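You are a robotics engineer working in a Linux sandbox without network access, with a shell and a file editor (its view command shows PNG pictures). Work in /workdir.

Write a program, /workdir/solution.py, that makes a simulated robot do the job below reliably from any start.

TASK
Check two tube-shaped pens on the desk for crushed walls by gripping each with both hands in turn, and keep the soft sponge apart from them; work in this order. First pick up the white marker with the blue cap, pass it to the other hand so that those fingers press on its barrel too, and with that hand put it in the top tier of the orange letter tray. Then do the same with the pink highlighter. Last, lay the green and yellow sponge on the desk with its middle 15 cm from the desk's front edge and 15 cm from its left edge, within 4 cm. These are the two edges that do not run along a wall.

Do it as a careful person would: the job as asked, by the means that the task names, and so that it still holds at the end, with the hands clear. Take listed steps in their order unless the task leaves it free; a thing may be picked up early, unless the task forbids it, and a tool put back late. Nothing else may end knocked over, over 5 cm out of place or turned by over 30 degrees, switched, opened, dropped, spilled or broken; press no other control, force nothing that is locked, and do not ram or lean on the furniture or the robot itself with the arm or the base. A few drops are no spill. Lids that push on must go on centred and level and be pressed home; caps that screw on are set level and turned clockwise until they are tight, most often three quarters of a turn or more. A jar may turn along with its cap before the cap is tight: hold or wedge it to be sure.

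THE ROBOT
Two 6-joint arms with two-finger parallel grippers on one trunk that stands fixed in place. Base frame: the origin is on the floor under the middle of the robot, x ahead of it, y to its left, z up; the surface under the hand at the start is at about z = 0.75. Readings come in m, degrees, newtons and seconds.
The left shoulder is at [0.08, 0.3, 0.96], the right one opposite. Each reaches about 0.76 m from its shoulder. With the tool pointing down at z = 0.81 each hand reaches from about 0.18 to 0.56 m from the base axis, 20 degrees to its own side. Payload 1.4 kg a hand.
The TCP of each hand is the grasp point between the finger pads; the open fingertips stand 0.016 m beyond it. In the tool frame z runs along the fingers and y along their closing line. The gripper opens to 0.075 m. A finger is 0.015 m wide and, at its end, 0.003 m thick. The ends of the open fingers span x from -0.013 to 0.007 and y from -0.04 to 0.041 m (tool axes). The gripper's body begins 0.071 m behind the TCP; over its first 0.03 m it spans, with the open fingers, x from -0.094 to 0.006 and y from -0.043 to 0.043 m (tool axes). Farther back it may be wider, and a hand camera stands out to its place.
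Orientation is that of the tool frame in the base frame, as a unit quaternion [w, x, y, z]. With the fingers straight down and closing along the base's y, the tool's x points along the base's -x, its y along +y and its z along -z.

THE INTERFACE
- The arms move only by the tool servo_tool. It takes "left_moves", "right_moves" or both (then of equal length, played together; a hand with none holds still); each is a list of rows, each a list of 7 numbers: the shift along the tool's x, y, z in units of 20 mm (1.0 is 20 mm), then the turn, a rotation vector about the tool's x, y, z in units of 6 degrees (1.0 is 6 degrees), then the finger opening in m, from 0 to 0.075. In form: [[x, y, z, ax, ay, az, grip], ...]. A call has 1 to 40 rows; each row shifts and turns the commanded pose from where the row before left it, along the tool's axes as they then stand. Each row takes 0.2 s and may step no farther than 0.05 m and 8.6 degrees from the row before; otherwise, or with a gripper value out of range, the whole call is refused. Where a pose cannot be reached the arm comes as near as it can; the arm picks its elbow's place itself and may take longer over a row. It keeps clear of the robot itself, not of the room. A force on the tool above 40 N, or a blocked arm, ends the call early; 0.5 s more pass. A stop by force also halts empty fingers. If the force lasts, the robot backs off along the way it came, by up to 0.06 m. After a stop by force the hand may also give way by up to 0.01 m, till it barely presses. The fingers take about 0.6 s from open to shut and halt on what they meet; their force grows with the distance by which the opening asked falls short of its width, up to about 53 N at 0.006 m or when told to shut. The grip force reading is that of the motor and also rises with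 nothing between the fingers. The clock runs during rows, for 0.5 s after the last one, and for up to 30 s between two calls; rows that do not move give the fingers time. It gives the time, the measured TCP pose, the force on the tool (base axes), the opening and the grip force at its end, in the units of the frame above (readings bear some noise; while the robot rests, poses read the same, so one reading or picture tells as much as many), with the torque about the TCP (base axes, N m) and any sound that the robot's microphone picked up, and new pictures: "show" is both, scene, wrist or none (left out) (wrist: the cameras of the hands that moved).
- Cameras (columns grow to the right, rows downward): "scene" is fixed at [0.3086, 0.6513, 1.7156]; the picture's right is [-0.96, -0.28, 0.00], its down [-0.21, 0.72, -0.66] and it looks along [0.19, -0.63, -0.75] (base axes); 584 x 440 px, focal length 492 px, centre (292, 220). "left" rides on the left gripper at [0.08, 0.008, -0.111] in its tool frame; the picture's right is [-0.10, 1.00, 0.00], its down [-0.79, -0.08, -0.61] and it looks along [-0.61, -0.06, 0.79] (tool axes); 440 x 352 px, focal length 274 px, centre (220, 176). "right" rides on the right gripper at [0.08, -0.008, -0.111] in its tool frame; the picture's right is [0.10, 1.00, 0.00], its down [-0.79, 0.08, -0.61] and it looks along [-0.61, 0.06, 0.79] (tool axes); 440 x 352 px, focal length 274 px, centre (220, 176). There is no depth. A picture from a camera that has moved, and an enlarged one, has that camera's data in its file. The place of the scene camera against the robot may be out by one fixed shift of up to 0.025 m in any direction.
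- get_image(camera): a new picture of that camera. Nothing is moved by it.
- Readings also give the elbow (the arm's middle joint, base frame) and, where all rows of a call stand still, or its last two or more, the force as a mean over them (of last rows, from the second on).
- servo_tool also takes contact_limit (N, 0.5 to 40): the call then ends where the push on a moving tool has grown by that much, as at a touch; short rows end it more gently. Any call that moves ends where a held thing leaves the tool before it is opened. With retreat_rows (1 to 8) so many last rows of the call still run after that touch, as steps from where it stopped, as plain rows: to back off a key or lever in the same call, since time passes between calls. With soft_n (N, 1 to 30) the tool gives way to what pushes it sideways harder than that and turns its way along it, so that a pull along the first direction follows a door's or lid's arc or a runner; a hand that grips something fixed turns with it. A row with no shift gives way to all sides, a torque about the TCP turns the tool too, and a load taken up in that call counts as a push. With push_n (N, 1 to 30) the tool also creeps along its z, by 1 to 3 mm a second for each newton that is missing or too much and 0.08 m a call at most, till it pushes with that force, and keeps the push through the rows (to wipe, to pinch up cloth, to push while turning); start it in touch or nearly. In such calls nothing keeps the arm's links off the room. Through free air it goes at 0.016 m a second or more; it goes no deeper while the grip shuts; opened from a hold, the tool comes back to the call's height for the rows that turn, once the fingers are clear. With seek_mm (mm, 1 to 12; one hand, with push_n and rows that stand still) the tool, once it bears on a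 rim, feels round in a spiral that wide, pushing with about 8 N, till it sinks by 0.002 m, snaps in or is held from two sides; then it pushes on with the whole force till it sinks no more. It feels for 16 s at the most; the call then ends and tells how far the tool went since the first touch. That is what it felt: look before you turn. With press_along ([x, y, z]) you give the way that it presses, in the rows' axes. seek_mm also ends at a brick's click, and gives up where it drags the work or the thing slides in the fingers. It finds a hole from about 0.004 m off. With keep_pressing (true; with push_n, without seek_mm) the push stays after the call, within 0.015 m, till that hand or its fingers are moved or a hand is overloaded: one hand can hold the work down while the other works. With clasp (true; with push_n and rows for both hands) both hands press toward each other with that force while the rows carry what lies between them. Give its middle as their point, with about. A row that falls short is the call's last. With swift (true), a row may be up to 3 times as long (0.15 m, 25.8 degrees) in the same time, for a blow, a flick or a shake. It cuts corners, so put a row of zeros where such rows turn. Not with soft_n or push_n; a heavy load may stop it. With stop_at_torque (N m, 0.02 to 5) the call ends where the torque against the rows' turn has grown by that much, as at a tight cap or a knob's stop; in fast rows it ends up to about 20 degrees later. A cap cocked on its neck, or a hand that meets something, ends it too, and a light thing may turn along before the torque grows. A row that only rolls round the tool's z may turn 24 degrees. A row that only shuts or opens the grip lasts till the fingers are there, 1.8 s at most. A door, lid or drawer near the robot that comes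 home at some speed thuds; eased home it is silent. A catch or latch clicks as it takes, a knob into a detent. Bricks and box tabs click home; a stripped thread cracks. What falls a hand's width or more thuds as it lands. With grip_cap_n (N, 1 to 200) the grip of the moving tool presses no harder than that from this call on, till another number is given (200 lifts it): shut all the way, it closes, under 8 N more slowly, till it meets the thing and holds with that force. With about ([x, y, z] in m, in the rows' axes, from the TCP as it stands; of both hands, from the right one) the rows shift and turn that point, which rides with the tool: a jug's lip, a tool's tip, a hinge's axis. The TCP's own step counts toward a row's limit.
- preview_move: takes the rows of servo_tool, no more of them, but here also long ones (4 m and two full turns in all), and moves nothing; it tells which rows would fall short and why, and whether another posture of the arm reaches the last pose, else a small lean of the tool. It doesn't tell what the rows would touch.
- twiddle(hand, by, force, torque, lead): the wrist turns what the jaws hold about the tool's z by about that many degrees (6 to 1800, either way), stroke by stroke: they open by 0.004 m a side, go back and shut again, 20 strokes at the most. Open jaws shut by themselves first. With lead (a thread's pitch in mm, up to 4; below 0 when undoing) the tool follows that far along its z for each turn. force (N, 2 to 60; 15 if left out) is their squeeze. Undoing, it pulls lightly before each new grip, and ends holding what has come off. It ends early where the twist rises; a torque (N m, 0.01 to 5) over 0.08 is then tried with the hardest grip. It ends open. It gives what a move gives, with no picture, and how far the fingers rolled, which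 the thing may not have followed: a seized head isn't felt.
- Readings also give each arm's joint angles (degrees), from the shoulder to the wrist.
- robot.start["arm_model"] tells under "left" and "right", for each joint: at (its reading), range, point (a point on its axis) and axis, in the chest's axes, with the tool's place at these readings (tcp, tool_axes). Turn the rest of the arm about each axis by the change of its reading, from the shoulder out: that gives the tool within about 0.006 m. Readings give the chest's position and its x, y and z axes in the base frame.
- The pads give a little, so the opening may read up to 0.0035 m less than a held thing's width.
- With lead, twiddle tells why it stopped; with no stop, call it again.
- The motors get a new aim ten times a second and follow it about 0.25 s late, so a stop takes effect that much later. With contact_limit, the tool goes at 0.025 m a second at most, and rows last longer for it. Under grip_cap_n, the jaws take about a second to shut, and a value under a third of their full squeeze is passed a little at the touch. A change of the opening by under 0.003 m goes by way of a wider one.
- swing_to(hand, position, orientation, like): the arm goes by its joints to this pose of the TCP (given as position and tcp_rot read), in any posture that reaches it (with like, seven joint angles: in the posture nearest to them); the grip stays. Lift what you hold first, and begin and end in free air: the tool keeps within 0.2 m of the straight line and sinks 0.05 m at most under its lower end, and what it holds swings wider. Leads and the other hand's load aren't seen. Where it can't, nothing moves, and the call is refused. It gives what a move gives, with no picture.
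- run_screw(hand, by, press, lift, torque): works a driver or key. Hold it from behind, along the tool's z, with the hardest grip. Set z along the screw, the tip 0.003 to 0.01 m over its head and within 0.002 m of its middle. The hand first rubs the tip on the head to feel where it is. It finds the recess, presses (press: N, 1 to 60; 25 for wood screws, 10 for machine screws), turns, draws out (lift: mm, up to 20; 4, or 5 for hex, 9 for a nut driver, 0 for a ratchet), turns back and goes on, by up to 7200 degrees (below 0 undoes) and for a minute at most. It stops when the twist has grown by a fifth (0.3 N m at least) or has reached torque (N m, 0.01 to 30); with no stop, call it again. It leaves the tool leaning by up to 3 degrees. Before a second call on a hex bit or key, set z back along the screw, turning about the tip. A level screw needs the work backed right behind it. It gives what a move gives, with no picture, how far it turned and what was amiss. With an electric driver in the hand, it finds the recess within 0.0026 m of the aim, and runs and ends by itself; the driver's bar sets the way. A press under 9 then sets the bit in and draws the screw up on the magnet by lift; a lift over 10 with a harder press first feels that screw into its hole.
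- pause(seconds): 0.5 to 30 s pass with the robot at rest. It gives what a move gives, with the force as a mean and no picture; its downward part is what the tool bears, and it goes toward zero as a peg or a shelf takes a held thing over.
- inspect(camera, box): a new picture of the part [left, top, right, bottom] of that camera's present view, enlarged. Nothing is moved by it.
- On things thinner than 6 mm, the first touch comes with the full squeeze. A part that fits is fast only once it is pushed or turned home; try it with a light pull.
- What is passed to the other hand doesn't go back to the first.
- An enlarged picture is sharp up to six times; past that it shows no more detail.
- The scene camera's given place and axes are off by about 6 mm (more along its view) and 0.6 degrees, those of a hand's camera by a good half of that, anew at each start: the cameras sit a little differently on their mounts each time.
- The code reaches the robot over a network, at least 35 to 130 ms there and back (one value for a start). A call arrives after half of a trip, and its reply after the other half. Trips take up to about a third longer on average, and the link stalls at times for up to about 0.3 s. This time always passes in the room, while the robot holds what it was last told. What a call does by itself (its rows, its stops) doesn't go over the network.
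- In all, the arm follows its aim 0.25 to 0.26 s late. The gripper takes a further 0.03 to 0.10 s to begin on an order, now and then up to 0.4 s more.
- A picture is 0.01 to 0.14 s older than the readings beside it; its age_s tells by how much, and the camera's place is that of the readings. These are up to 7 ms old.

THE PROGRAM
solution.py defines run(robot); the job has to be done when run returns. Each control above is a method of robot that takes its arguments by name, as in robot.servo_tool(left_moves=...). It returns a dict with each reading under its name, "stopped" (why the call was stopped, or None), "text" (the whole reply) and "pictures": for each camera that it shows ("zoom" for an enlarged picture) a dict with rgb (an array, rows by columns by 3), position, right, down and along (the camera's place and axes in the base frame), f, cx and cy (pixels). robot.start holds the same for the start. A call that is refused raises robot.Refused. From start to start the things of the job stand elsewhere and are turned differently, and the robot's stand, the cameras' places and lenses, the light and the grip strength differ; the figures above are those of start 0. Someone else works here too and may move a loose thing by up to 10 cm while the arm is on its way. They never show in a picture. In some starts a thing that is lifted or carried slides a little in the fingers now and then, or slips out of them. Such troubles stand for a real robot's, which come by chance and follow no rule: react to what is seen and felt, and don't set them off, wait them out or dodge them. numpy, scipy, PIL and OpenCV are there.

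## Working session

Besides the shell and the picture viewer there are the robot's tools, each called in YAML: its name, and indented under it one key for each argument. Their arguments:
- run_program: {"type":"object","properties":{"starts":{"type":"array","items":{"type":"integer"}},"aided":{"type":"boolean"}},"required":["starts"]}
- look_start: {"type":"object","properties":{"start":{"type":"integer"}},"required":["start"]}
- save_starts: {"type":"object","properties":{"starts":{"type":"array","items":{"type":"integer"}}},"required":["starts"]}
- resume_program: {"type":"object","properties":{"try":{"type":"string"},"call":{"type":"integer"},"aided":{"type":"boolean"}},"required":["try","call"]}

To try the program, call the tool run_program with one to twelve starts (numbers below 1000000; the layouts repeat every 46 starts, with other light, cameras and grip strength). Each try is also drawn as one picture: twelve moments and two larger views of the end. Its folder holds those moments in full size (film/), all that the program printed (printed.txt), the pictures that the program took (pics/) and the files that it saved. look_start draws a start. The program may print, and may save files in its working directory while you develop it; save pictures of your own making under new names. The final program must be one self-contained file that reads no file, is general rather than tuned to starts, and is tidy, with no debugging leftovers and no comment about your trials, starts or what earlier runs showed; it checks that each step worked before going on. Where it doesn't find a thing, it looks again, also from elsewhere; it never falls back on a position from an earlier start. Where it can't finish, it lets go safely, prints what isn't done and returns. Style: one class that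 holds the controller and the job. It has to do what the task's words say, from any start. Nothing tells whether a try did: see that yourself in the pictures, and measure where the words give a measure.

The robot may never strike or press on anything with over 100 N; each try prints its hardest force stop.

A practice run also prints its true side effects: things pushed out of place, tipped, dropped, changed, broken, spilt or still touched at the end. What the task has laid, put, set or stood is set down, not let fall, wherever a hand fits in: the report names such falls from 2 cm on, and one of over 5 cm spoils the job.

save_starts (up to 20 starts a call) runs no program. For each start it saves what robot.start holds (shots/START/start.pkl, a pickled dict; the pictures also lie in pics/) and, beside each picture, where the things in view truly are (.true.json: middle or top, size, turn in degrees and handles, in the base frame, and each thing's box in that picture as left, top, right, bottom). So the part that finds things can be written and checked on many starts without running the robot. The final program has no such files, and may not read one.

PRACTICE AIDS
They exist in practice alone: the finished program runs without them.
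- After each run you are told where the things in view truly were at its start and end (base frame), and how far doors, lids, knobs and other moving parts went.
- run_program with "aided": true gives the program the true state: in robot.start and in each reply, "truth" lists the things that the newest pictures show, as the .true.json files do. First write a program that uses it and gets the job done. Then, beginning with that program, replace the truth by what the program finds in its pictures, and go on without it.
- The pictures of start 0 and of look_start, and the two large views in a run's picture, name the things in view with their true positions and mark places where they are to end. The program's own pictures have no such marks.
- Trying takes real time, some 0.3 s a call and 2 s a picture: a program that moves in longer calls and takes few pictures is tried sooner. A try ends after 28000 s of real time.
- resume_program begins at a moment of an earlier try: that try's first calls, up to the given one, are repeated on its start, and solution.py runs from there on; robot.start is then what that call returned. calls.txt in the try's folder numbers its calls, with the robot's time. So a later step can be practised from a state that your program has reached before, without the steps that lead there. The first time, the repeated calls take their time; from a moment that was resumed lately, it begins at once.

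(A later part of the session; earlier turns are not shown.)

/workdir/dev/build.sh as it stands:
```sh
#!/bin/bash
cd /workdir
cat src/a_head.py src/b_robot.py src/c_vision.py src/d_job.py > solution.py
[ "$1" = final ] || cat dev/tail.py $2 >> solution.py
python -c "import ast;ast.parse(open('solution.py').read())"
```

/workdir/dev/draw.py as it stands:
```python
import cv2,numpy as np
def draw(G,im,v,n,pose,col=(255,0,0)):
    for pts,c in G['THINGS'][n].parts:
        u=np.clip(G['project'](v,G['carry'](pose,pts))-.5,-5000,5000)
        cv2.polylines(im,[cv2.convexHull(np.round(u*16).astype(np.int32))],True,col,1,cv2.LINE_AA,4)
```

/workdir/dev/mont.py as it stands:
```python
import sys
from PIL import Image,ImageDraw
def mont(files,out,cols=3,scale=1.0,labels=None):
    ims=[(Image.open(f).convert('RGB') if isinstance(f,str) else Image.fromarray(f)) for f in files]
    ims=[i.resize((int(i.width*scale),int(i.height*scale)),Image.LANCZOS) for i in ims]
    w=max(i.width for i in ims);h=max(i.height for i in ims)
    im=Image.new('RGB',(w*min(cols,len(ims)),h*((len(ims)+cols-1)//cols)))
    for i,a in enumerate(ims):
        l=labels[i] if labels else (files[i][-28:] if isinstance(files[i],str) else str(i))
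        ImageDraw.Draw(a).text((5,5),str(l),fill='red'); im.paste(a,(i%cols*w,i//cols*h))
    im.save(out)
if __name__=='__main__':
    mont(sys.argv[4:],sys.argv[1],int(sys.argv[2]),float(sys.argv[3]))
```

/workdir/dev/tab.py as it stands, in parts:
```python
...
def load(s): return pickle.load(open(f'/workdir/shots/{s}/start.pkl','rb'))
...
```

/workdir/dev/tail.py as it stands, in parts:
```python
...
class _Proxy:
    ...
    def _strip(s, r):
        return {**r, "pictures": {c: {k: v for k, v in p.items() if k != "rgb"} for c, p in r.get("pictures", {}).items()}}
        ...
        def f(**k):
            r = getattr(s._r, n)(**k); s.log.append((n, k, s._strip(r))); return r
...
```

run_program:
  starts: [35,36,37,38,39,40,41,42,43,44,45]
  aided: true

```text
start 35: the program ran to its end; ended at 434 s after 169 calls; force stops 0; side effects: none; picture: runs/025_start35/film.png
truly, at the start (base frame, m): marker pen middle [0.473, -0.139, 0.759], turned -164.0 degrees; third letter tray top [0.791, 0.193, 0.934], turned -46.0 degrees; highlighter middle [0.311, -0.216, 0.758], turned -86.0 degrees; sponge middle [0.448, -0.033, 0.766]; eraser middle [0.402, -0.404, 0.756], turned -45.0 degrees; lower front tray link middle [0.655, 0.06, 0.825], turned to 0.0 degrees (shut 0.0, open 39.0); upper front tray link middle [0.709, 0.112, 0.914], turned to 0.0 degrees (shut 0.0, open 39.0); three-tier letter tray middle [0.685, 0.089, 0.784], turned -46.0 degrees; second tray tier middle [0.754, 0.157, 0.856], turned to 0.0 degrees (shut 0.0, open 39.0); lower rear tray link middle [0.777, 0.18, 0.825], turned to 0.0 degrees (shut 0.0, open 39.0); third tray tier middle [0.807, 0.209, 0.945], turned to 0.0 degrees (shut 0.0, open 39.0);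 upper rear tray link middle [0.831, 0.232, 0.914], turned to 0.0 degrees (shut 0.0, open 39.0)
truly, at the end (base frame, m): marker pen middle [0.756, 0.119, 0.944], turned 15.0 degrees; third letter tray top [0.791, 0.193, 0.934], turned -46.0 degrees; highlighter middle [0.745, 0.18, 0.942], turned 27.0 degrees; sponge middle [0.365, -0.188, 0.766]; eraser middle [0.402, -0.404, 0.756], turned -45.0 degrees
truly, parts that move: lower front tray link turns from 0 (shut) to 39 (open) degrees: 0 at the start, 0 to 0 on the way, 0 at the end; upper front tray link turns from 0 (shut) to 39 (open) degrees: 0 at the start, 0 to 0 on the way, 0 at the end; second tray tier turns from 0 (shut) to 39 (open) degrees: 0 at the start, 0 to 0 on the way, 0 at the end; lower rear tray link turns from 0 (shut) to 39 (open) degrees: 0 at the start, 0 to 0 on the way, 0 at the end; third tray tier turns from 0 (shut) to 39 (open) degrees: 0 at the start, 0 to 0 on the way, 0 at the end; upper rear tray link turns from 0 (shut) to 39 (open) degrees: 0 at the start, 0 to 0 on the way, 0 at the end; voucher file cover turns from 101 (shut) to 0 (open) degrees: -0 at the start, -0 to -0 on the way, -0 at the end; bill file cover turns from 101 (shut) to 0 (open) degrees: -0 at the start, -0 to -0 on the way, -0 at the end
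All done.

start 36: the program ran to its end; ended at 447 s after 170 calls; force stops 0; side effects: none; picture: runs/025_start36/film.png
truly, at the start (base frame, m): marker pen middle [0.416, -0.167, 0.759], turned -114.0 degrees; third letter tray top [0.814, 0.217, 0.934], turned -46.0 degrees; highlighter middle [0.458, -0.294, 0.758], turned 170.0 degrees; sponge middle [0.506, -0.043, 0.766]; desk top top [0.929, -0.271, 0.75], turned -45.0 degrees; eraser middle [0.426, -0.38, 0.756], turned -45.0 degrees; lower front tray link middle [0.679, 0.083, 0.825], turned to 0.0 degrees (shut 0.0, open 39.0); upper front tray link middle [0.732, 0.136, 0.914], turned to 0.0 degrees (shut 0.0, open 39.0); three-tier letter tray middle [0.708, 0.112, 0.784], turned -46.0 degrees; second tray tier middle [0.777, 0.18, 0.856], turned to 0.0 degrees (shut 0.0, open 39.0); lower rear tray link middle [0.801, 0.203, 0.825], turned to 0.0 degrees (shut 0.0, open 39.0); third tray tier middle [0.83, 0.232, 0.945], turned to 0.0 degrees (shut 0.0, open 39.0)
truly, at the end (base frame, m): marker pen middle [0.76, 0.169, 0.944], turned 15.0 degrees; third letter tray top [0.813, 0.217, 0.934], turned -46.0 degrees; highlighter middle [0.758, 0.214, 0.942], turned 25.0 degrees; sponge middle [0.366, -0.188, 0.766]; desk top top [0.929, -0.271, 0.75], turned -45.0 degrees; eraser middle [0.426, -0.38, 0.756], turned -45.0 degrees
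truly, parts that move: lower front tray link turns from 0 (shut) to 39 (open) degrees: 0 at the start, 0 to 0 on the way, 0 at the end; upper front tray link turns from 0 (shut) to 39 (open) degrees: 0 at the start, 0 to 0.1 on the way, 0.1 at the end; second tray tier turns from 0 (shut) to 39 (open) degrees: 0 at the start, 0 to 0 on the way, 0 at the end; lower rear tray link turns from 0 (shut) to 39 (open) degrees: 0 at the start, 0 to 0 on the way, 0 at the end; third tray tier turns from 0 (shut) to 39 (open) degrees: 0 at the start, 0 to 0.1 on the way, 0.1 at the end; voucher file cover turns from 101 (shut) to 0 (open) degrees: -0 at the start, -0 to -0 on the way, -0 at the end; upper rear tray link turns from 0 (shut) to 39 (open) degrees: 0 at the start, 0 to 0.1 on the way, 0.1 at the end; bill file cover turns from 101 (shut) to 0 (open) degrees: -0 at the start, -0 to -0 on the way, -0 at the end
All done.

start 37: the program ran to its end; ended at 474 s after 189 calls; force stops 0; side effects: none; picture: runs/025_start37/film.png
truly, at the start (base frame, m): marker pen middle [0.511, -0.259, 0.759], turned 104.0 degrees; third letter tray top [0.751, 0.122, 0.934], turned -46.0 degrees; highlighter middle [0.286, -0.235, 0.758], turned 150.0 degrees; sponge middle [0.426, -0.115, 0.766]; desk top top [0.858, -0.412, 0.75], turned -45.0 degrees; eraser middle [0.362, -0.475, 0.756], turned -45.0 degrees; lower front tray link middle [0.615, -0.011, 0.825], turned to 0.0 degrees (shut 0.0, open 39.0); upper front tray link middle [0.668, 0.041, 0.914], turned to 0.0 degrees (shut 0.0, open 39.0); second tray tier middle [0.713, 0.085, 0.856], turned to 0.0 degrees (shut 0.0, open 39.0); three-tier letter tray middle [0.644, 0.017, 0.784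], turned -46.0 degrees; lower rear tray link middle [0.737, 0.108, 0.825], turned to 0.0 degrees (shut 0.0, open 39.0); third tray tier middle [0.767, 0.137, 0.945], turned to 0.0 degrees (shut 0.0, open 39.0); voucher file cover middle [0.783, -0.388, 0.752], turned to -0.0 degrees (shut 101.0, open 0.0); upper rear tray link middle [0.79, 0.161, 0.914], turned to 0.0 degrees (shut 0.0, open 39.0)
truly, at the end (base frame, m): marker pen middle [0.715, 0.03, 0.942], turned 6.0 degrees; third letter tray top [0.751, 0.122, 0.934], turned -46.0 degrees; highlighter middle [0.714, 0.085, 0.942], turned 26.0 degrees; sponge middle [0.291, -0.333, 0.766]; desk top top [0.858, -0.412, 0.75], turned -45.0 degrees; eraser middle [0.362, -0.475, 0.756], turned -45.0 degrees
truly, parts that move: lower front tray link turns from 0 (shut) to 39 (open) degrees: 0 at the start, 0 to 0 on the way, 0 at the end; upper front tray link turns from 0 (shut) to 39 (open) degrees: 0 at the start, 0 to 0 on the way, -0 at the end; second tray tier turns from 0 (shut) to 39 (open) degrees: 0 at the start, 0 to 0 on the way, 0 at the end; lower rear tray link turns from 0 (shut) to 39 (open) degrees: 0 at the start, 0 to 0 on the way, 0 at the end; third tray tier turns from 0 (shut) to 39 (open) degrees: 0 at the start, 0 to 0 on the way, 0 at the end; voucher file cover turns from 101 (shut) to 0 (open) degrees: -0 at the start, -0 to -0 on the way, -0 at the end; upper rear tray link turns from 0 (shut) to 39 (open) degrees: 0 at the start, 0 to 0 on the way, -0 at the end; bill file cover turns from 101 (shut) to 0 (open) degrees: -0 at the start, -0 to -0 on the way, -0 at the end
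All done.

start 38: the program ran to its end; ended at 427 s after 174 calls; force stops 0; side effects: none; picture: runs/025_start38/film.png
truly, at the start (base frame, m): marker pen middle [0.349, -0.127, 0.759], turned -53.0 degrees; third letter tray top [0.815, 0.217, 0.934], turned -46.0 degrees; highlighter middle [0.351, -0.231, 0.758], turned -52.0 degrees; sponge middle [0.429, 0.023, 0.766]; eraser middle [0.426, -0.38, 0.756], turned -45.0 degrees; lower front tray link middle [0.679, 0.084, 0.825], turned to 0.0 degrees (shut 0.0, open 39.0); upper front tray link middle [0.733, 0.136, 0.914], turned to 0.0 degrees (shut 0.0, open 39.0); three-tier letter tray middle [0.709, 0.113, 0.784], turned -46.0 degrees; second tray tier middle [0.778, 0.181, 0.856], turned to 0.0 degrees (shut 0.0, open 39.0); lower rear tray link middle [0.801, 0.204, 0.825], turned to 0.0 degrees (shut 0.0, open 39.0); third tray tier middle [0.831, 0.233, 0.945], turned to 0.0 degrees (shut 0.0, open 39.0)
truly, at the end (base frame, m): marker pen middle [0.772, 0.146, 0.944], turned 11.0 degrees; third letter tray top [0.815, 0.217, 0.934], turned -46.0 degrees; highlighter middle [0.778, 0.191, 0.942], turned 40.0 degrees; sponge middle [0.363, -0.187, 0.766]; eraser middle [0.426, -0.38, 0.756], turned -45.0 degrees
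truly, parts that move: lower front tray link turns from 0 (shut) to 39 (open) degrees: 0 at the start, 0 to 0 on the way, 0 at the end; upper front tray link turns from 0 (shut) to 39 (open) degrees: 0 at the start, 0 to 0 on the way, 0 at the end; second tray tier turns from 0 (shut) to 39 (open) degrees: 0 at the start, 0 to 0 on the way, 0 at the end; lower rear tray link turns from 0 (shut) to 39 (open) degrees: 0 at the start, 0 to 0 on the way, 0 at the end; third tray tier turns from 0 (shut) to 39 (open) degrees: 0 at the start, 0 to 0 on the way, 0 at the end; voucher file cover turns from 101 (shut) to 0 (open) degrees: -0 at the start, -0 to -0 on the way, -0 at the end; upper rear tray link turns from 0 (shut) to 39 (open) degrees: 0 at the start, 0 to 0 on the way, 0 at the end; bill file cover turns from 101 (shut) to 0 (open) degrees: -0 at the start, -0 to -0 on the way, -0 at the end
All done.

start 39: the program ran to its end; ended at 440 s after 180 calls; force stops 0; side effects: none; picture: runs/025_start39/film.png
truly, at the start (base frame, m): marker pen middle [0.348, -0.226, 0.759], turned -135.0 degrees; third letter tray top [0.786, 0.188, 0.934], turned -46.0 degrees; highlighter middle [0.465, -0.274, 0.758], turned -91.0 degrees; sponge middle [0.436, -0.1, 0.766]; eraser middle [0.397, -0.409, 0.756], turned -45.0 degrees; lower front tray link middle [0.65, 0.055, 0.825], turned to 0.0 degrees (shut 0.0, open 39.0); upper front tray link middle [0.704, 0.107, 0.914], turned to 0.0 degrees (shut 0.0, open 39.0); three-tier letter tray middle [0.68, 0.084, 0.784], turned -46.0 degrees; second tray tier middle [0.749, 0.152, 0.856], turned to 0.0 degrees (shut 0.0, open 39.0); lower rear tray link middle [0.772, 0.175, 0.825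], turned to 0.0 degrees (shut 0.0, open 39.0); third tray tier middle [0.802, 0.204, 0.945], turned to 0.0 degrees (shut 0.0, open 39.0); upper rear tray link middle [0.826, 0.227, 0.914], turned to 0.0 degrees (shut 0.0, open 39.0); voucher file cover middle [0.818, -0.282, 0.752], turned to -0.0 degrees (shut 101.0, open 0.0)
truly, at the end (base frame, m): marker pen middle [0.758, 0.099, 0.942], turned 8.0 degrees; third letter tray top [0.786, 0.188, 0.934], turned -45.0 degrees; highlighter middle [0.756, 0.167, 0.943], turned 24.0 degrees; sponge middle [0.338, -0.21, 0.766]; eraser middle [0.397, -0.409, 0.756], turned -45.0 degrees
truly, parts that move: lower front tray link turns from 0 (shut) to 39 (open) degrees: 0 at the start, 0 to 0 on the way, 0 at the end; upper front tray link turns from 0 (shut) to 39 (open) degrees: 0 at the start, 0 to 0 on the way, 0 at the end; second tray tier turns from 0 (shut) to 39 (open) degrees: 0 at the start, 0 to 0 on the way, 0 at the end; lower rear tray link turns from 0 (shut) to 39 (open) degrees: 0 at the start, 0 to 0 on the way, 0 at the end; third tray tier turns from 0 (shut) to 39 (open) degrees: 0 at the start, 0 to 0 on the way, 0 at the end; upper rear tray link turns from 0 (shut) to 39 (open) degrees: 0 at the start, 0 to 0 on the way, 0 at the end; voucher file cover turns from 101 (shut) to 0 (open) degrees: -0 at the start, -0 to -0 on the way, -0 at the end; bill file cover turns from 101 (shut) to 0 (open) degrees: -0 at the start, -0 to -0 on the way, -0 at the end
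Trouble in passing the marker into the top tier: the marker isn't under the hand
All done.

start 40: the program ran to its end; ended at 444 s after 170 calls; force stops 0; side effects: none; picture: runs/025_start40/film.png
truly, at the start (base frame, m): marker pen middle [0.544, -0.141, 0.759], turned -167.0 degrees; third letter tray top [0.813, 0.215, 0.934], turned -46.0 degrees; highlighter middle [0.36, -0.094, 0.758], turned 130.0 degrees; sponge middle [0.435, 0.015, 0.766]; desk top top [0.929, -0.271, 0.75], turned -45.0 degrees; eraser middle [0.424, -0.382, 0.756], turned -45.0 degrees; lower front tray link middle [0.677, 0.082, 0.825], turned to 0.0 degrees (shut 0.0, open 39.0); upper front tray link middle [0.73, 0.134, 0.914], turned to 0.0 degrees (shut 0.0, open 39.0); three-tier letter tray middle [0.707, 0.111, 0.784], turned -46.0 degrees; second tray tier middle [0.776, 0.179, 0.856], turned to 0.0 degrees (shut 0.0, open 39.0); lower rear tray link middle [0.799, 0.202, 0.825], turned to 0.0 degrees (shut 0.0, open 39.0); third tray tier middle [0.829, 0.231, 0.945], turned to 0.0 degrees (shut 0.0, open 39.0)
truly, at the end (base frame, m): marker pen middle [0.754, 0.124, 0.942], turned 12.0 degrees; third letter tray top [0.813, 0.215, 0.934], turned -46.0 degrees; highlighter middle [0.766, 0.176, 0.943], turned 16.0 degrees; sponge middle [0.361, -0.19, 0.766]
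truly, parts that move: lower front tray link turns from 0 (shut) to 39 (open) degrees: 0 at the start, 0 to 0 on the way, 0 at the end; upper front tray link turns from 0 (shut) to 39 (open) degrees: 0 at the start, 0 to 0 on the way, 0 at the end; second tray tier turns from 0 (shut) to 39 (open) degrees: 0 at the start, 0 to 0 on the way, 0 at the end; lower rear tray link turns from 0 (shut) to 39 (open) degrees: 0 at the start, 0 to 0 on the way, 0 at the end; third tray tier turns from 0 (shut) to 39 (open) degrees: 0 at the start, 0 to 0 on the way, 0 at the end; upper rear tray link turns from 0 (shut) to 39 (open) degrees: 0 at the start, 0 to 0 on the way, 0 at the end; voucher file cover turns from 101 (shut) to 0 (open) degrees: -0 at the start, -0 to -0 on the way, -0 at the end; bill file cover turns from 101 (shut) to 0 (open) degrees: -0 at the start, -0 to -0 on the way, -0 at the end
All done.

start 41: the program ran to its end; ended at 424 s after 168 calls; force stops 0; side effects: none; picture: runs/025_start41/film.png
truly, at the start (base frame, m): marker pen middle [0.47, -0.182, 0.759], turned 97.0 degrees; third letter tray top [0.744, 0.2, 0.934], turned -46.0 degrees; highlighter middle [0.256, -0.246, 0.758], turned 49.0 degrees; sponge middle [0.397, -0.033, 0.766]; eraser middle [0.355, -0.397, 0.756], turned -45.0 degrees; lower front tray link middle [0.608, 0.066, 0.825], turned to 0.0 degrees (shut 0.0, open 39.0); upper front tray link middle [0.661, 0.119, 0.914], turned to 0.0 degrees (shut 0.0, open 39.0); second tray tier middle [0.706, 0.163, 0.856], turned to 0.0 degrees (shut 0.0, open 39.0); three-tier letter tray middle [0.637, 0.095, 0.784], turned -46.0 degrees; lower rear tray link middle [0.73, 0.186, 0.825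], turned to 0.0 degrees (shut 0.0, open 39.0); third tray tier middle [0.76, 0.215, 0.945], turned to 0.0 degrees (shut 0.0, open 39.0); upper rear tray link middle [0.783, 0.238, 0.914], turned to 0.0 degrees (shut 0.0, open 39.0); voucher file cover middle [0.783, -0.318, 0.752], turned to -0.0 degrees (shut 101.0, open 0.0)
truly, at the end (base frame, m): marker pen middle [0.73, 0.115, 0.942], turned 23.0 degrees; third letter tray top [0.744, 0.2, 0.934], turned -46.0 degrees; highlighter middle [0.702, 0.186, 0.943], turned 38.0 degrees; sponge middle [0.289, -0.257, 0.766]; eraser middle [0.355, -0.397, 0.756], turned -45.0 degrees
truly, parts that move: lower front tray link turns from 0 (shut) to 39 (open) degrees: 0 at the start, 0 to 0 on the way, 0 at the end; upper front tray link turns from 0 (shut) to 39 (open) degrees: 0 at the start, 0 to 0 on the way, 0 at the end; second tray tier turns from 0 (shut) to 39 (open) degrees: 0 at the start, 0 to 0 on the way, 0 at the end; lower rear tray link turns from 0 (shut) to 39 (open) degrees: 0 at the start, 0 to 0 on the way, 0 at the end; third tray tier turns from 0 (shut) to 39 (open) degrees: 0 at the start, 0 to 0 on the way, 0 at the end; upper rear tray link turns from 0 (shut) to 39 (open) degrees: 0 at the start, 0 to 0 on the way, 0 at the end; voucher file cover turns from 101 (shut) to 0 (open) degrees: -0 at the start, -0 to -0 on the way, -0 at the end; bill file cover turns from 101 (shut) to 0 (open) degrees: -0 at the start, -0 to -0 on the way, -0 at the end
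All done.

start 42: the program ran to its end; ended at 455 s after 172 calls; force stops 0; side effects: none; picture: runs/025_start42/film.png
truly, at the start (base frame, m): marker pen middle [0.544, -0.211, 0.759], turned 95.0 degrees; third letter tray top [0.798, 0.2, 0.934], turned -46.0 degrees; highlighter middle [0.361, -0.1, 0.758], turned -45.0 degrees; sponge middle [0.491, -0.068, 0.766]; eraser middle [0.409, -0.397, 0.756], turned -45.0 degrees; lower front tray link middle [0.662, 0.067, 0.825], turned to 0.0 degrees (shut 0.0, open 39.0); upper front tray link middle [0.716, 0.119, 0.914], turned to 0.0 degrees (shut 0.0, open 39.0); three-tier letter tray middle [0.692, 0.096, 0.784], turned -46.0 degrees; second tray tier middle [0.761, 0.164, 0.856], turned to 0.0 degrees (shut 0.0, open 39.0); lower rear tray link middle [0.784, 0.187, 0.825], turned to 0.0 degrees (shut 0.0, open 39.0); third tray tier middle [0.814, 0.216, 0.945], turned to 0.0 degrees (shut 0.0, open 39.0); upper rear tray link middle [0.838, 0.239, 0.914], turned to 0.0 degrees (shut 0.0, open 39.0)
truly, at the end (base frame, m): marker pen middle [0.77, 0.113, 0.942], turned 7.0 degrees; third letter tray top [0.798, 0.2, 0.934], turned -45.0 degrees; highlighter middle [0.757, 0.18, 0.943], turned 26.0 degrees; sponge middle [0.367, -0.183, 0.766]; eraser middle [0.409, -0.397, 0.756], turned -45.0 degrees
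truly, parts that move: lower front tray link turns from 0 (shut) to 39 (open) degrees: 0 at the start, 0 to 0 on the way, 0 at the end; upper front tray link turns from 0 (shut) to 39 (open) degrees: 0 at the start, 0 to 0 on the way, 0 at the end; second tray tier turns from 0 (shut) to 39 (open) degrees: 0 at the start, 0 to 0 on the way, 0 at the end; lower rear tray link turns from 0 (shut) to 39 (open) degrees: 0 at the start, 0 to 0 on the way, 0 at the end; third tray tier turns from 0 (shut) to 39 (open) degrees: 0 at the start, 0 to 0 on the way, 0 at the end; upper rear tray link turns from 0 (shut) to 39 (open) degrees: 0 at the start, 0 to 0 on the way, 0 at the end; voucher file cover turns from 101 (shut) to 0 (open) degrees: -0 at the start, -0 to -0 on the way, -0 at the end; bill file cover turns from 101 (shut) to 0 (open) degrees: -0 at the start, -0 to -0 on the way, -0 at the end
All done.

start 43: the program ran to its end; ended at 436 s after 167 calls; force stops 0; side effects: none; picture: runs/025_start43/film.png
truly, at the start (base frame, m): marker pen middle [0.451, -0.262, 0.759], turned -126.0 degrees; third letter tray top [0.746, 0.197, 0.934], turned -46.0 degrees; highlighter middle [0.387, -0.18, 0.758], turned 155.0 degrees; sponge middle [0.426, -0.084, 0.766]; desk top top [0.858, -0.342, 0.75], turned -45.0 degrees; eraser middle [0.358, -0.4, 0.756], turned -45.0 degrees; lower front tray link middle [0.611, 0.064, 0.825], turned to 0.0 degrees (shut 0.0, open 39.0); upper front tray link middle [0.664, 0.116, 0.914], turned to 0.0 degrees (shut 0.0, open 39.0); second tray tier middle [0.709, 0.16, 0.856], turned to 0.0 degrees (shut 0.0, open 39.0); three-tier letter tray middle [0.64, 0.092, 0.784], turned -46.0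 degrees; lower rear tray link middle [0.733, 0.183, 0.825], turned to 0.0 degrees (shut 0.0, open 39.0); third tray tier middle [0.762, 0.212, 0.945], turned to 0.0 degrees (shut 0.0, open 39.0); upper rear tray link middle [0.786, 0.236, 0.914], turned to 0.0 degrees (shut 0.0, open 39.0); voucher file cover middle [0.783, -0.318, 0.752], turned to -0.0 degrees (shut 101.0, open 0.0)
truly, at the end (base frame, m): marker pen middle [0.725, 0.116, 0.944], turned 13.0 degrees; third letter tray top [0.747, 0.196, 0.934], turned -45.0 degrees; highlighter middle [0.662, 0.182, 0.942], turned 33.0 degrees; sponge middle [0.289, -0.261, 0.766]; desk top top [0.858, -0.342, 0.75], turned -45.0 degrees; eraser middle [0.358, -0.4, 0.756], turned -45.0 degrees
truly, parts that move: lower front tray link turns from 0 (shut) to 39 (open) degrees: 0 at the start, 0 to 0 on the way, 0 at the end; upper front tray link turns from 0 (shut) to 39 (open) degrees: 0 at the start, 0 to 0 on the way, 0 at the end; second tray tier turns from 0 (shut) to 39 (open) degrees: 0 at the start, 0 to 0 on the way, 0 at the end; lower rear tray link turns from 0 (shut) to 39 (open) degrees: 0 at the start, 0 to 0 on the way, 0 at the end; third tray tier turns from 0 (shut) to 39 (open) degrees: 0 at the start, 0 to 0 on the way, 0 at the end; upper rear tray link turns from 0 (shut) to 39 (open) degrees: 0 at the start, 0 to 0 on the way, 0 at the end; voucher file cover turns from 101 (shut) to 0 (open) degrees: -0 at the start, -0 to -0 on the way, -0 at the end; bill file cover turns from 101 (shut) to 0 (open) degrees: -0 at the start, -0 to -0 on the way, -0 at the end
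All done.

start 44: the program ran to its end; ended at 457 s after 176 calls; force stops 0; side effects: none; picture: runs/025_start44/film.png
truly, at the start (base frame, m): marker pen middle [0.542, -0.255, 0.759], turned 126.0 degrees; third letter tray top [0.79, 0.153, 0.934], turned -46.0 degrees; highlighter middle [0.273, -0.273, 0.758], turned -25.0 degrees; sponge middle [0.441, -0.091, 0.766]; eraser middle [0.402, -0.444, 0.756], turned -45.0 degrees; lower front tray link middle [0.655, 0.02, 0.825], turned to 0.0 degrees (shut 0.0, open 39.0); upper front tray link middle [0.708, 0.072, 0.914], turned to 0.0 degrees (shut 0.0, open 39.0); second tray tier middle [0.753, 0.116, 0.856], turned to 0.0 degrees (shut 0.0, open 39.0); three-tier letter tray middle [0.684, 0.048, 0.784], turned -46.0 degrees; lower rear tray link middle [0.777, 0.14, 0.825], turned to 0.0 degrees (shut 0.0, open 39.0); third tray tier middle [0.806, 0.169, 0.945], turned to 0.0 degrees (shut 0.0, open 39.0); voucher file cover middle [0.818, -0.353, 0.752], turned to -0.0 degrees (shut 101.0, open 0.0); upper rear tray link middle [0.83, 0.192, 0.914], turned to 0.0 degrees (shut 0.0, open 39.0)
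truly, at the end (base frame, m): marker pen middle [0.751, 0.058, 0.944], turned 4.0 degrees; third letter tray top [0.79, 0.153, 0.934], turned -46.0 degrees; highlighter middle [0.755, 0.115, 0.942], turned 26.0 degrees; sponge middle [0.32, -0.297, 0.766]; eraser middle [0.402, -0.444, 0.756], turned -45.0 degrees
truly, parts that move: lower front tray link turns from 0 (shut) to 39 (open) degrees: 0 at the start, 0 to 0 on the way, 0 at the end; upper front tray link turns from 0 (shut) to 39 (open) degrees: 0 at the start, 0 to 0 on the way, 0 at the end; second tray tier turns from 0 (shut) to 39 (open) degrees: 0 at the start, 0 to 0 on the way, 0 at the end; lower rear tray link turns from 0 (shut) to 39 (open) degrees: 0 at the start, 0 to 0 on the way, 0 at the end; third tray tier turns from 0 (shut) to 39 (open) degrees: 0 at the start, 0 to 0 on the way, 0 at the end; voucher file cover turns from 101 (shut) to 0 (open) degrees: -0 at the start, -0 to -0 on the way, -0 at the end; upper rear tray link turns from 0 (shut) to 39 (open) degrees: 0 at the start, 0 to 0 on the way, 0 at the end; bill file cover turns from 101 (shut) to 0 (open) degrees: -0 at the start, -0 to -0 on the way, -0 at the end
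All done.

start 45: the program ran to its end; ended at 506 s after 187 calls; force stops 0; side effects: none; picture: runs/025_start45/film.png
truly, at the start (base frame, m): marker pen middle [0.41, -0.035, 0.759], turned -39.0 degrees; third letter tray top [0.778, 0.236, 0.934], turned -46.0 degrees; highlighter middle [0.276, -0.099, 0.758], turned 54.0 degrees; sponge middle [0.446, 0.035, 0.766]; desk top top [0.894, -0.306, 0.75], turned -45.0 degrees; eraser middle [0.39, -0.361, 0.756], turned -45.0 degrees; lower front tray link middle [0.643, 0.102, 0.825], turned to 0.0 degrees (shut 0.0, open 39.0); upper front tray link middle [0.696, 0.155, 0.914], turned to 0.0 degrees (shut 0.0, open 39.0); three-tier letter tray middle [0.672, 0.131, 0.784], turned -46.0 degrees; second tray tier middle [0.741, 0.199, 0.856], turned to 0.0 degrees (shut 0.0, open 39.0); lower rear tray link middle [0.765, 0.222, 0.825], turned to 0.0 degrees (shut 0.0, open 39.0); third tray tier middle [0.794, 0.251, 0.945], turned to 0.0 degrees (shut 0.0, open 39.0); upper rear tray link middle [0.818, 0.275, 0.914], turned to 0.0 degrees (shut 0.0, open 39.0); voucher file cover middle [0.818, -0.282, 0.752], turned to -0.0 degrees (shut 101.0, open 0.0)
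truly, at the end (base frame, m): marker pen middle [0.778, 0.134, 0.943], turned 8.0 degrees; third letter tray top [0.778, 0.236, 0.934], turned -46.0 degrees; highlighter middle [0.738, 0.22, 0.943], turned 35.0 degrees; sponge middle [0.326, -0.226, 0.766]; eraser middle [0.39, -0.361, 0.756], turned -45.0 degrees
truly, parts that move: lower front tray link turns from 0 (shut) to 39 (open) degrees: 0 at the start, 0 to 0 on the way, 0 at the end; upper front tray link turns from 0 (shut) to 39 (open) degrees: 0 at the start, 0 to 0 on the way, 0 at the end; second tray tier turns from 0 (shut) to 39 (open) degrees: 0 at the start, 0 to 0 on the way, 0 at the end; lower rear tray link turns from 0 (shut) to 39 (open) degrees: 0 at the start, 0 to 0 on the way, 0 at the end; third tray tier turns from 0 (shut) to 39 (open) degrees: 0 at the start, 0 to 0 on the way, 0 at the end; upper rear tray link turns from 0 (shut) to 39 (open) degrees: 0 at the start, 0 to 0 on the way, 0 at the end; voucher file cover turns from 101 (shut) to 0 (open) degrees: -0 at the start, -0 to -0 on the way, -0 at the end; bill file cover turns from 101 (shut) to 0 (open) degrees: -0 at the start, -0 to -0 on the way, -0 at the end
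All done.
```

```bash
cd /workdir; python dev/sum.py 025; python dev/replay.py 025_start39 55 80 | cut -c1-130
```

```text
025_start35 L35 434s m[-77 -29  10] h[-42  23   8] tray0 sponge[-2 -3 16] 
025_start36 L36 446s m[-71   2  10] h[-42  36   8] tray1 sponge[-1 -2 16] 
025_start37 L37 473s m[-90 -41   8] h[-52  -1   8] tray0 sponge[-1 -8 16] 
025_start38 L38 426s m[-80 -21  10] h[-45   7   8] tray0 sponge[-4 -4 16] 
025_start39 L39 440s m[-83 -43   8] h[-36   6   9] tray0 sponge[-5 12 16] 
025_start40 L40 443s m[-106  -24    8] h[-61   5   9] tray0 sponge[-3 -7 16] 
025_start41 L41 424s m[-69 -51   8] h[-40  19   9] tray0 sponge[-7 -5 16] 
025_start42 L42 454s m[-81 -42   8] h[-43  15   9] tray0 sponge[-4  2 16] 
025_start43 L43 435s m[-72 -41  10] h[-70  50   8] tray1 sponge[-4 -8 16] 
025_start44 L44 456s m[-94 -41  10] h[-52  -3   8] tray0 sponge[ -6 -12  16] 
025_start45 L45 506s m[-71 -73   9] h[-40  16   9] tray0 sponge[-2 -8 16] 
 55   search scene spon s0.97 v0.98 at [401 -97 766] 158 err [-35   2   0]
 56   search zoom spon s0.91 v1.00 at [401 -98 766] 156 err [-35   2   0]
 57   search scene tray s0.94 v0.98 at [794 193 933] 44 err [9 6 0] 0
 58   search scene mark s0.74 v0.87 at [ 345 -228  758] -135 err [-2 -2  0] 0
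 58   search scene high s0.88 v0.97 at [ 466 -277  758] -91 err [ 1 -3  0] 0
 58   search scene spon s0.97 v0.98 at [435 -98 766] -21 err [-1  1  0]
 59   search scene mark s0.74 v0.87 at [ 345 -228  758] -135 err [-2 -2  0] 0
 60   search zoom mark s0.74 v0.89 at [ 345 -227  758] -134 err [-3 -2  0] 0
 60 pick marker right give
 62   fit right mark s0.90 v0.95 d [-5  1  0  0  0  0] err [1 1 0] 0
 62   search right mark s0.90 v0.95 at [ 349 -224  759] -134 err [1 1 0] 0
 64   fit right mark s0.00 v0.00 d [-274  -29    0    0    0    5] err [229 252   0] 5
 64   search right mark s0.15 v0.62 at [ 316 -236  759] 46 err [25 25  0] -178
 64 PRINT Trouble in passing the marker into the top tier: the marker isn't under the hand
 67   search scene mark s0.74 v0.85 at [ 288 -265  759] -135 err [-3 -3  0] 0
 68   search zoom mark s0.73 v0.88 at [ 287 -264  759] -135 err [-4 -3  0] 0
 68 pick marker right give
 70   fit right mark s0.88 v0.95 d [-5  0  0  0  0  1] err [0 1 0] 0
 70   search right mark s0.88 v0.95 at [ 292 -261  759] -134 err [0 1 0] 0
 72   fit right mark s0.86 v0.93 d [0 0 0 0 0 0] err [0 0 0] 0
 74   fit right mark s0.83 v0.90 d [0 0 0 0 0 0] err [0 1 0] 0
 77   fit right mark s0.82 v0.83 d [ 2  0  3  0 -1  0] err [ 0 -2  2] 0
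 77 hand_over marker
 79   fit right mark s0.88 v0.80 d [ 5  0  4  0 -3  0] err [ 1 -5  5] -2
```

View /workdir/runs/025_start43/film.png

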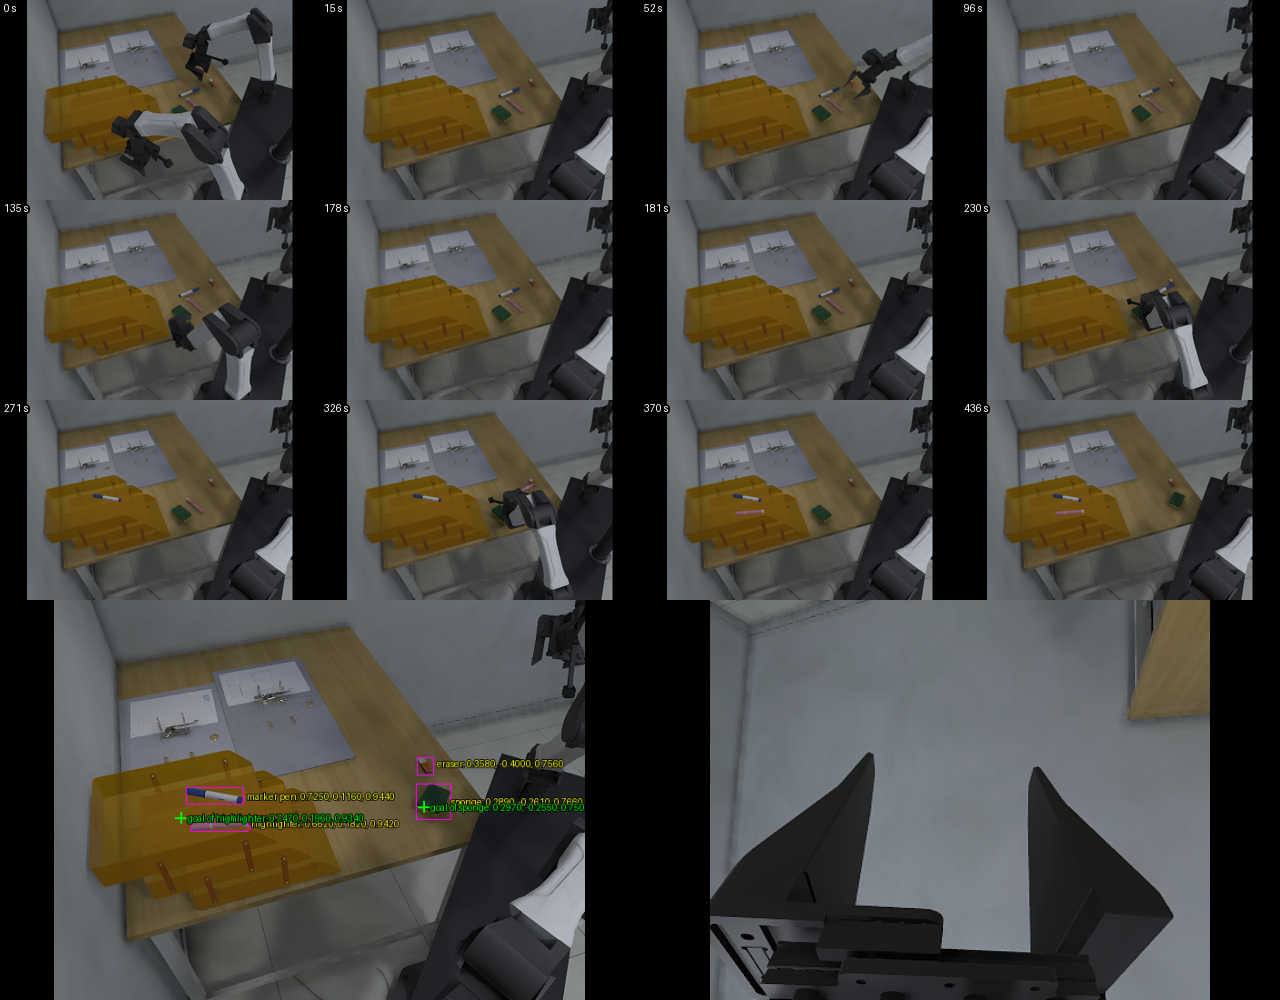

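```bash
cd /workdir && python - <<'E'
import pickle,glob
for d in sorted(glob.glob('runs/0*/log.pkl')):
    try: L=pickle.load(open(d,'rb'))
    except Exception as e: continue
    t0={};w={}
    for i,l in enumerate(L):
        if len(l)!=3 or not isinstance(l[2],dict): break
        n,k,r=l
        for h in('left','right'):
            if h+'_moves' in k and n=='servo_tool':
                g=k[h+'_moves'][-1][6]; W=r[h+'_width']
                if g==0 and W>.01 and h not in t0: t0[h]=(r['clock'],r[h+'_position'],W)
                elif g==0 and W<.005 and h in t0: print(d,i,h,'grasp',t0.pop(h),'now',r['clock'],r[h+'_position'],r['stopped'])
                elif g>0: t0.pop(h,None)
E
cat > dev/x3.py <<'E'

class _Proxy(_Proxy):
    """drops the load once in each of: giver's carry, taker's carry, sponge's carry"""
    def __init__(s,robot):
        super().__init__(robot); s.rng=np.random.default_rng(int(robot.start['pictures']['scene']['rgb'].sum()))
        s.todo={'right':s.rng.integers(0,3),'left':s.rng.integers(0,2),'sponge':0}
    def servo_tool(s,**k):
        h='left' if 'left_moves' in k else 'right'; rows=k[h+'_moves']; W=[l[2][h+'_width'] for l in s.log if h+'_width' in l[2]][-1]
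        import traceback
        key='sponge' if W>.04 else h
        if rows[0][6]==0 and W>.01 and len(rows)>5 and 'travel' in [f.name for f in traceback.extract_stack()] and s.log[-1][1].get(h+'_moves',[]).__len__()<40:
            s.todo[key]-=1
            if s.todo[key]==-1:
                n=s.rng.integers(1,len(rows))
                s._r.servo_tool(**{h+'_moves':rows[:n-1]+[rows[n-1][:6]+[min(W+.015,.075)]]}); 
                r=s._r.servo_tool(**{h+'_moves':[[0]*7]*2}); r={**r,'stopped':'INJECTED drop at %s row %d/%d'%(r[h+'_position'],n,len(rows))}
                s.log.append(('servo_tool',k,s._strip(r))); return r
        r=s._r.servo_tool(**k); s.log.append(('servo_tool',k,s._strip(r))); return r
E
dev/build.sh dev dev/x3.py
```

```text
runs/017_start8/log.pkl 66 right grasp (128.4, [0.3687, -0.2016, 0.7696], 0.0145) now 141.8 [0.3552, -0.2131, 0.8485] None
runs/023_start18/log.pkl 71 right grasp (212.8, [0.5263, -0.2236, 0.7659], 0.0166) now 219.4 [0.4944, -0.2022, 0.8576] stopped in row 8 (right hand): the held thing left the tool; the commanded pose is now the measured one
```

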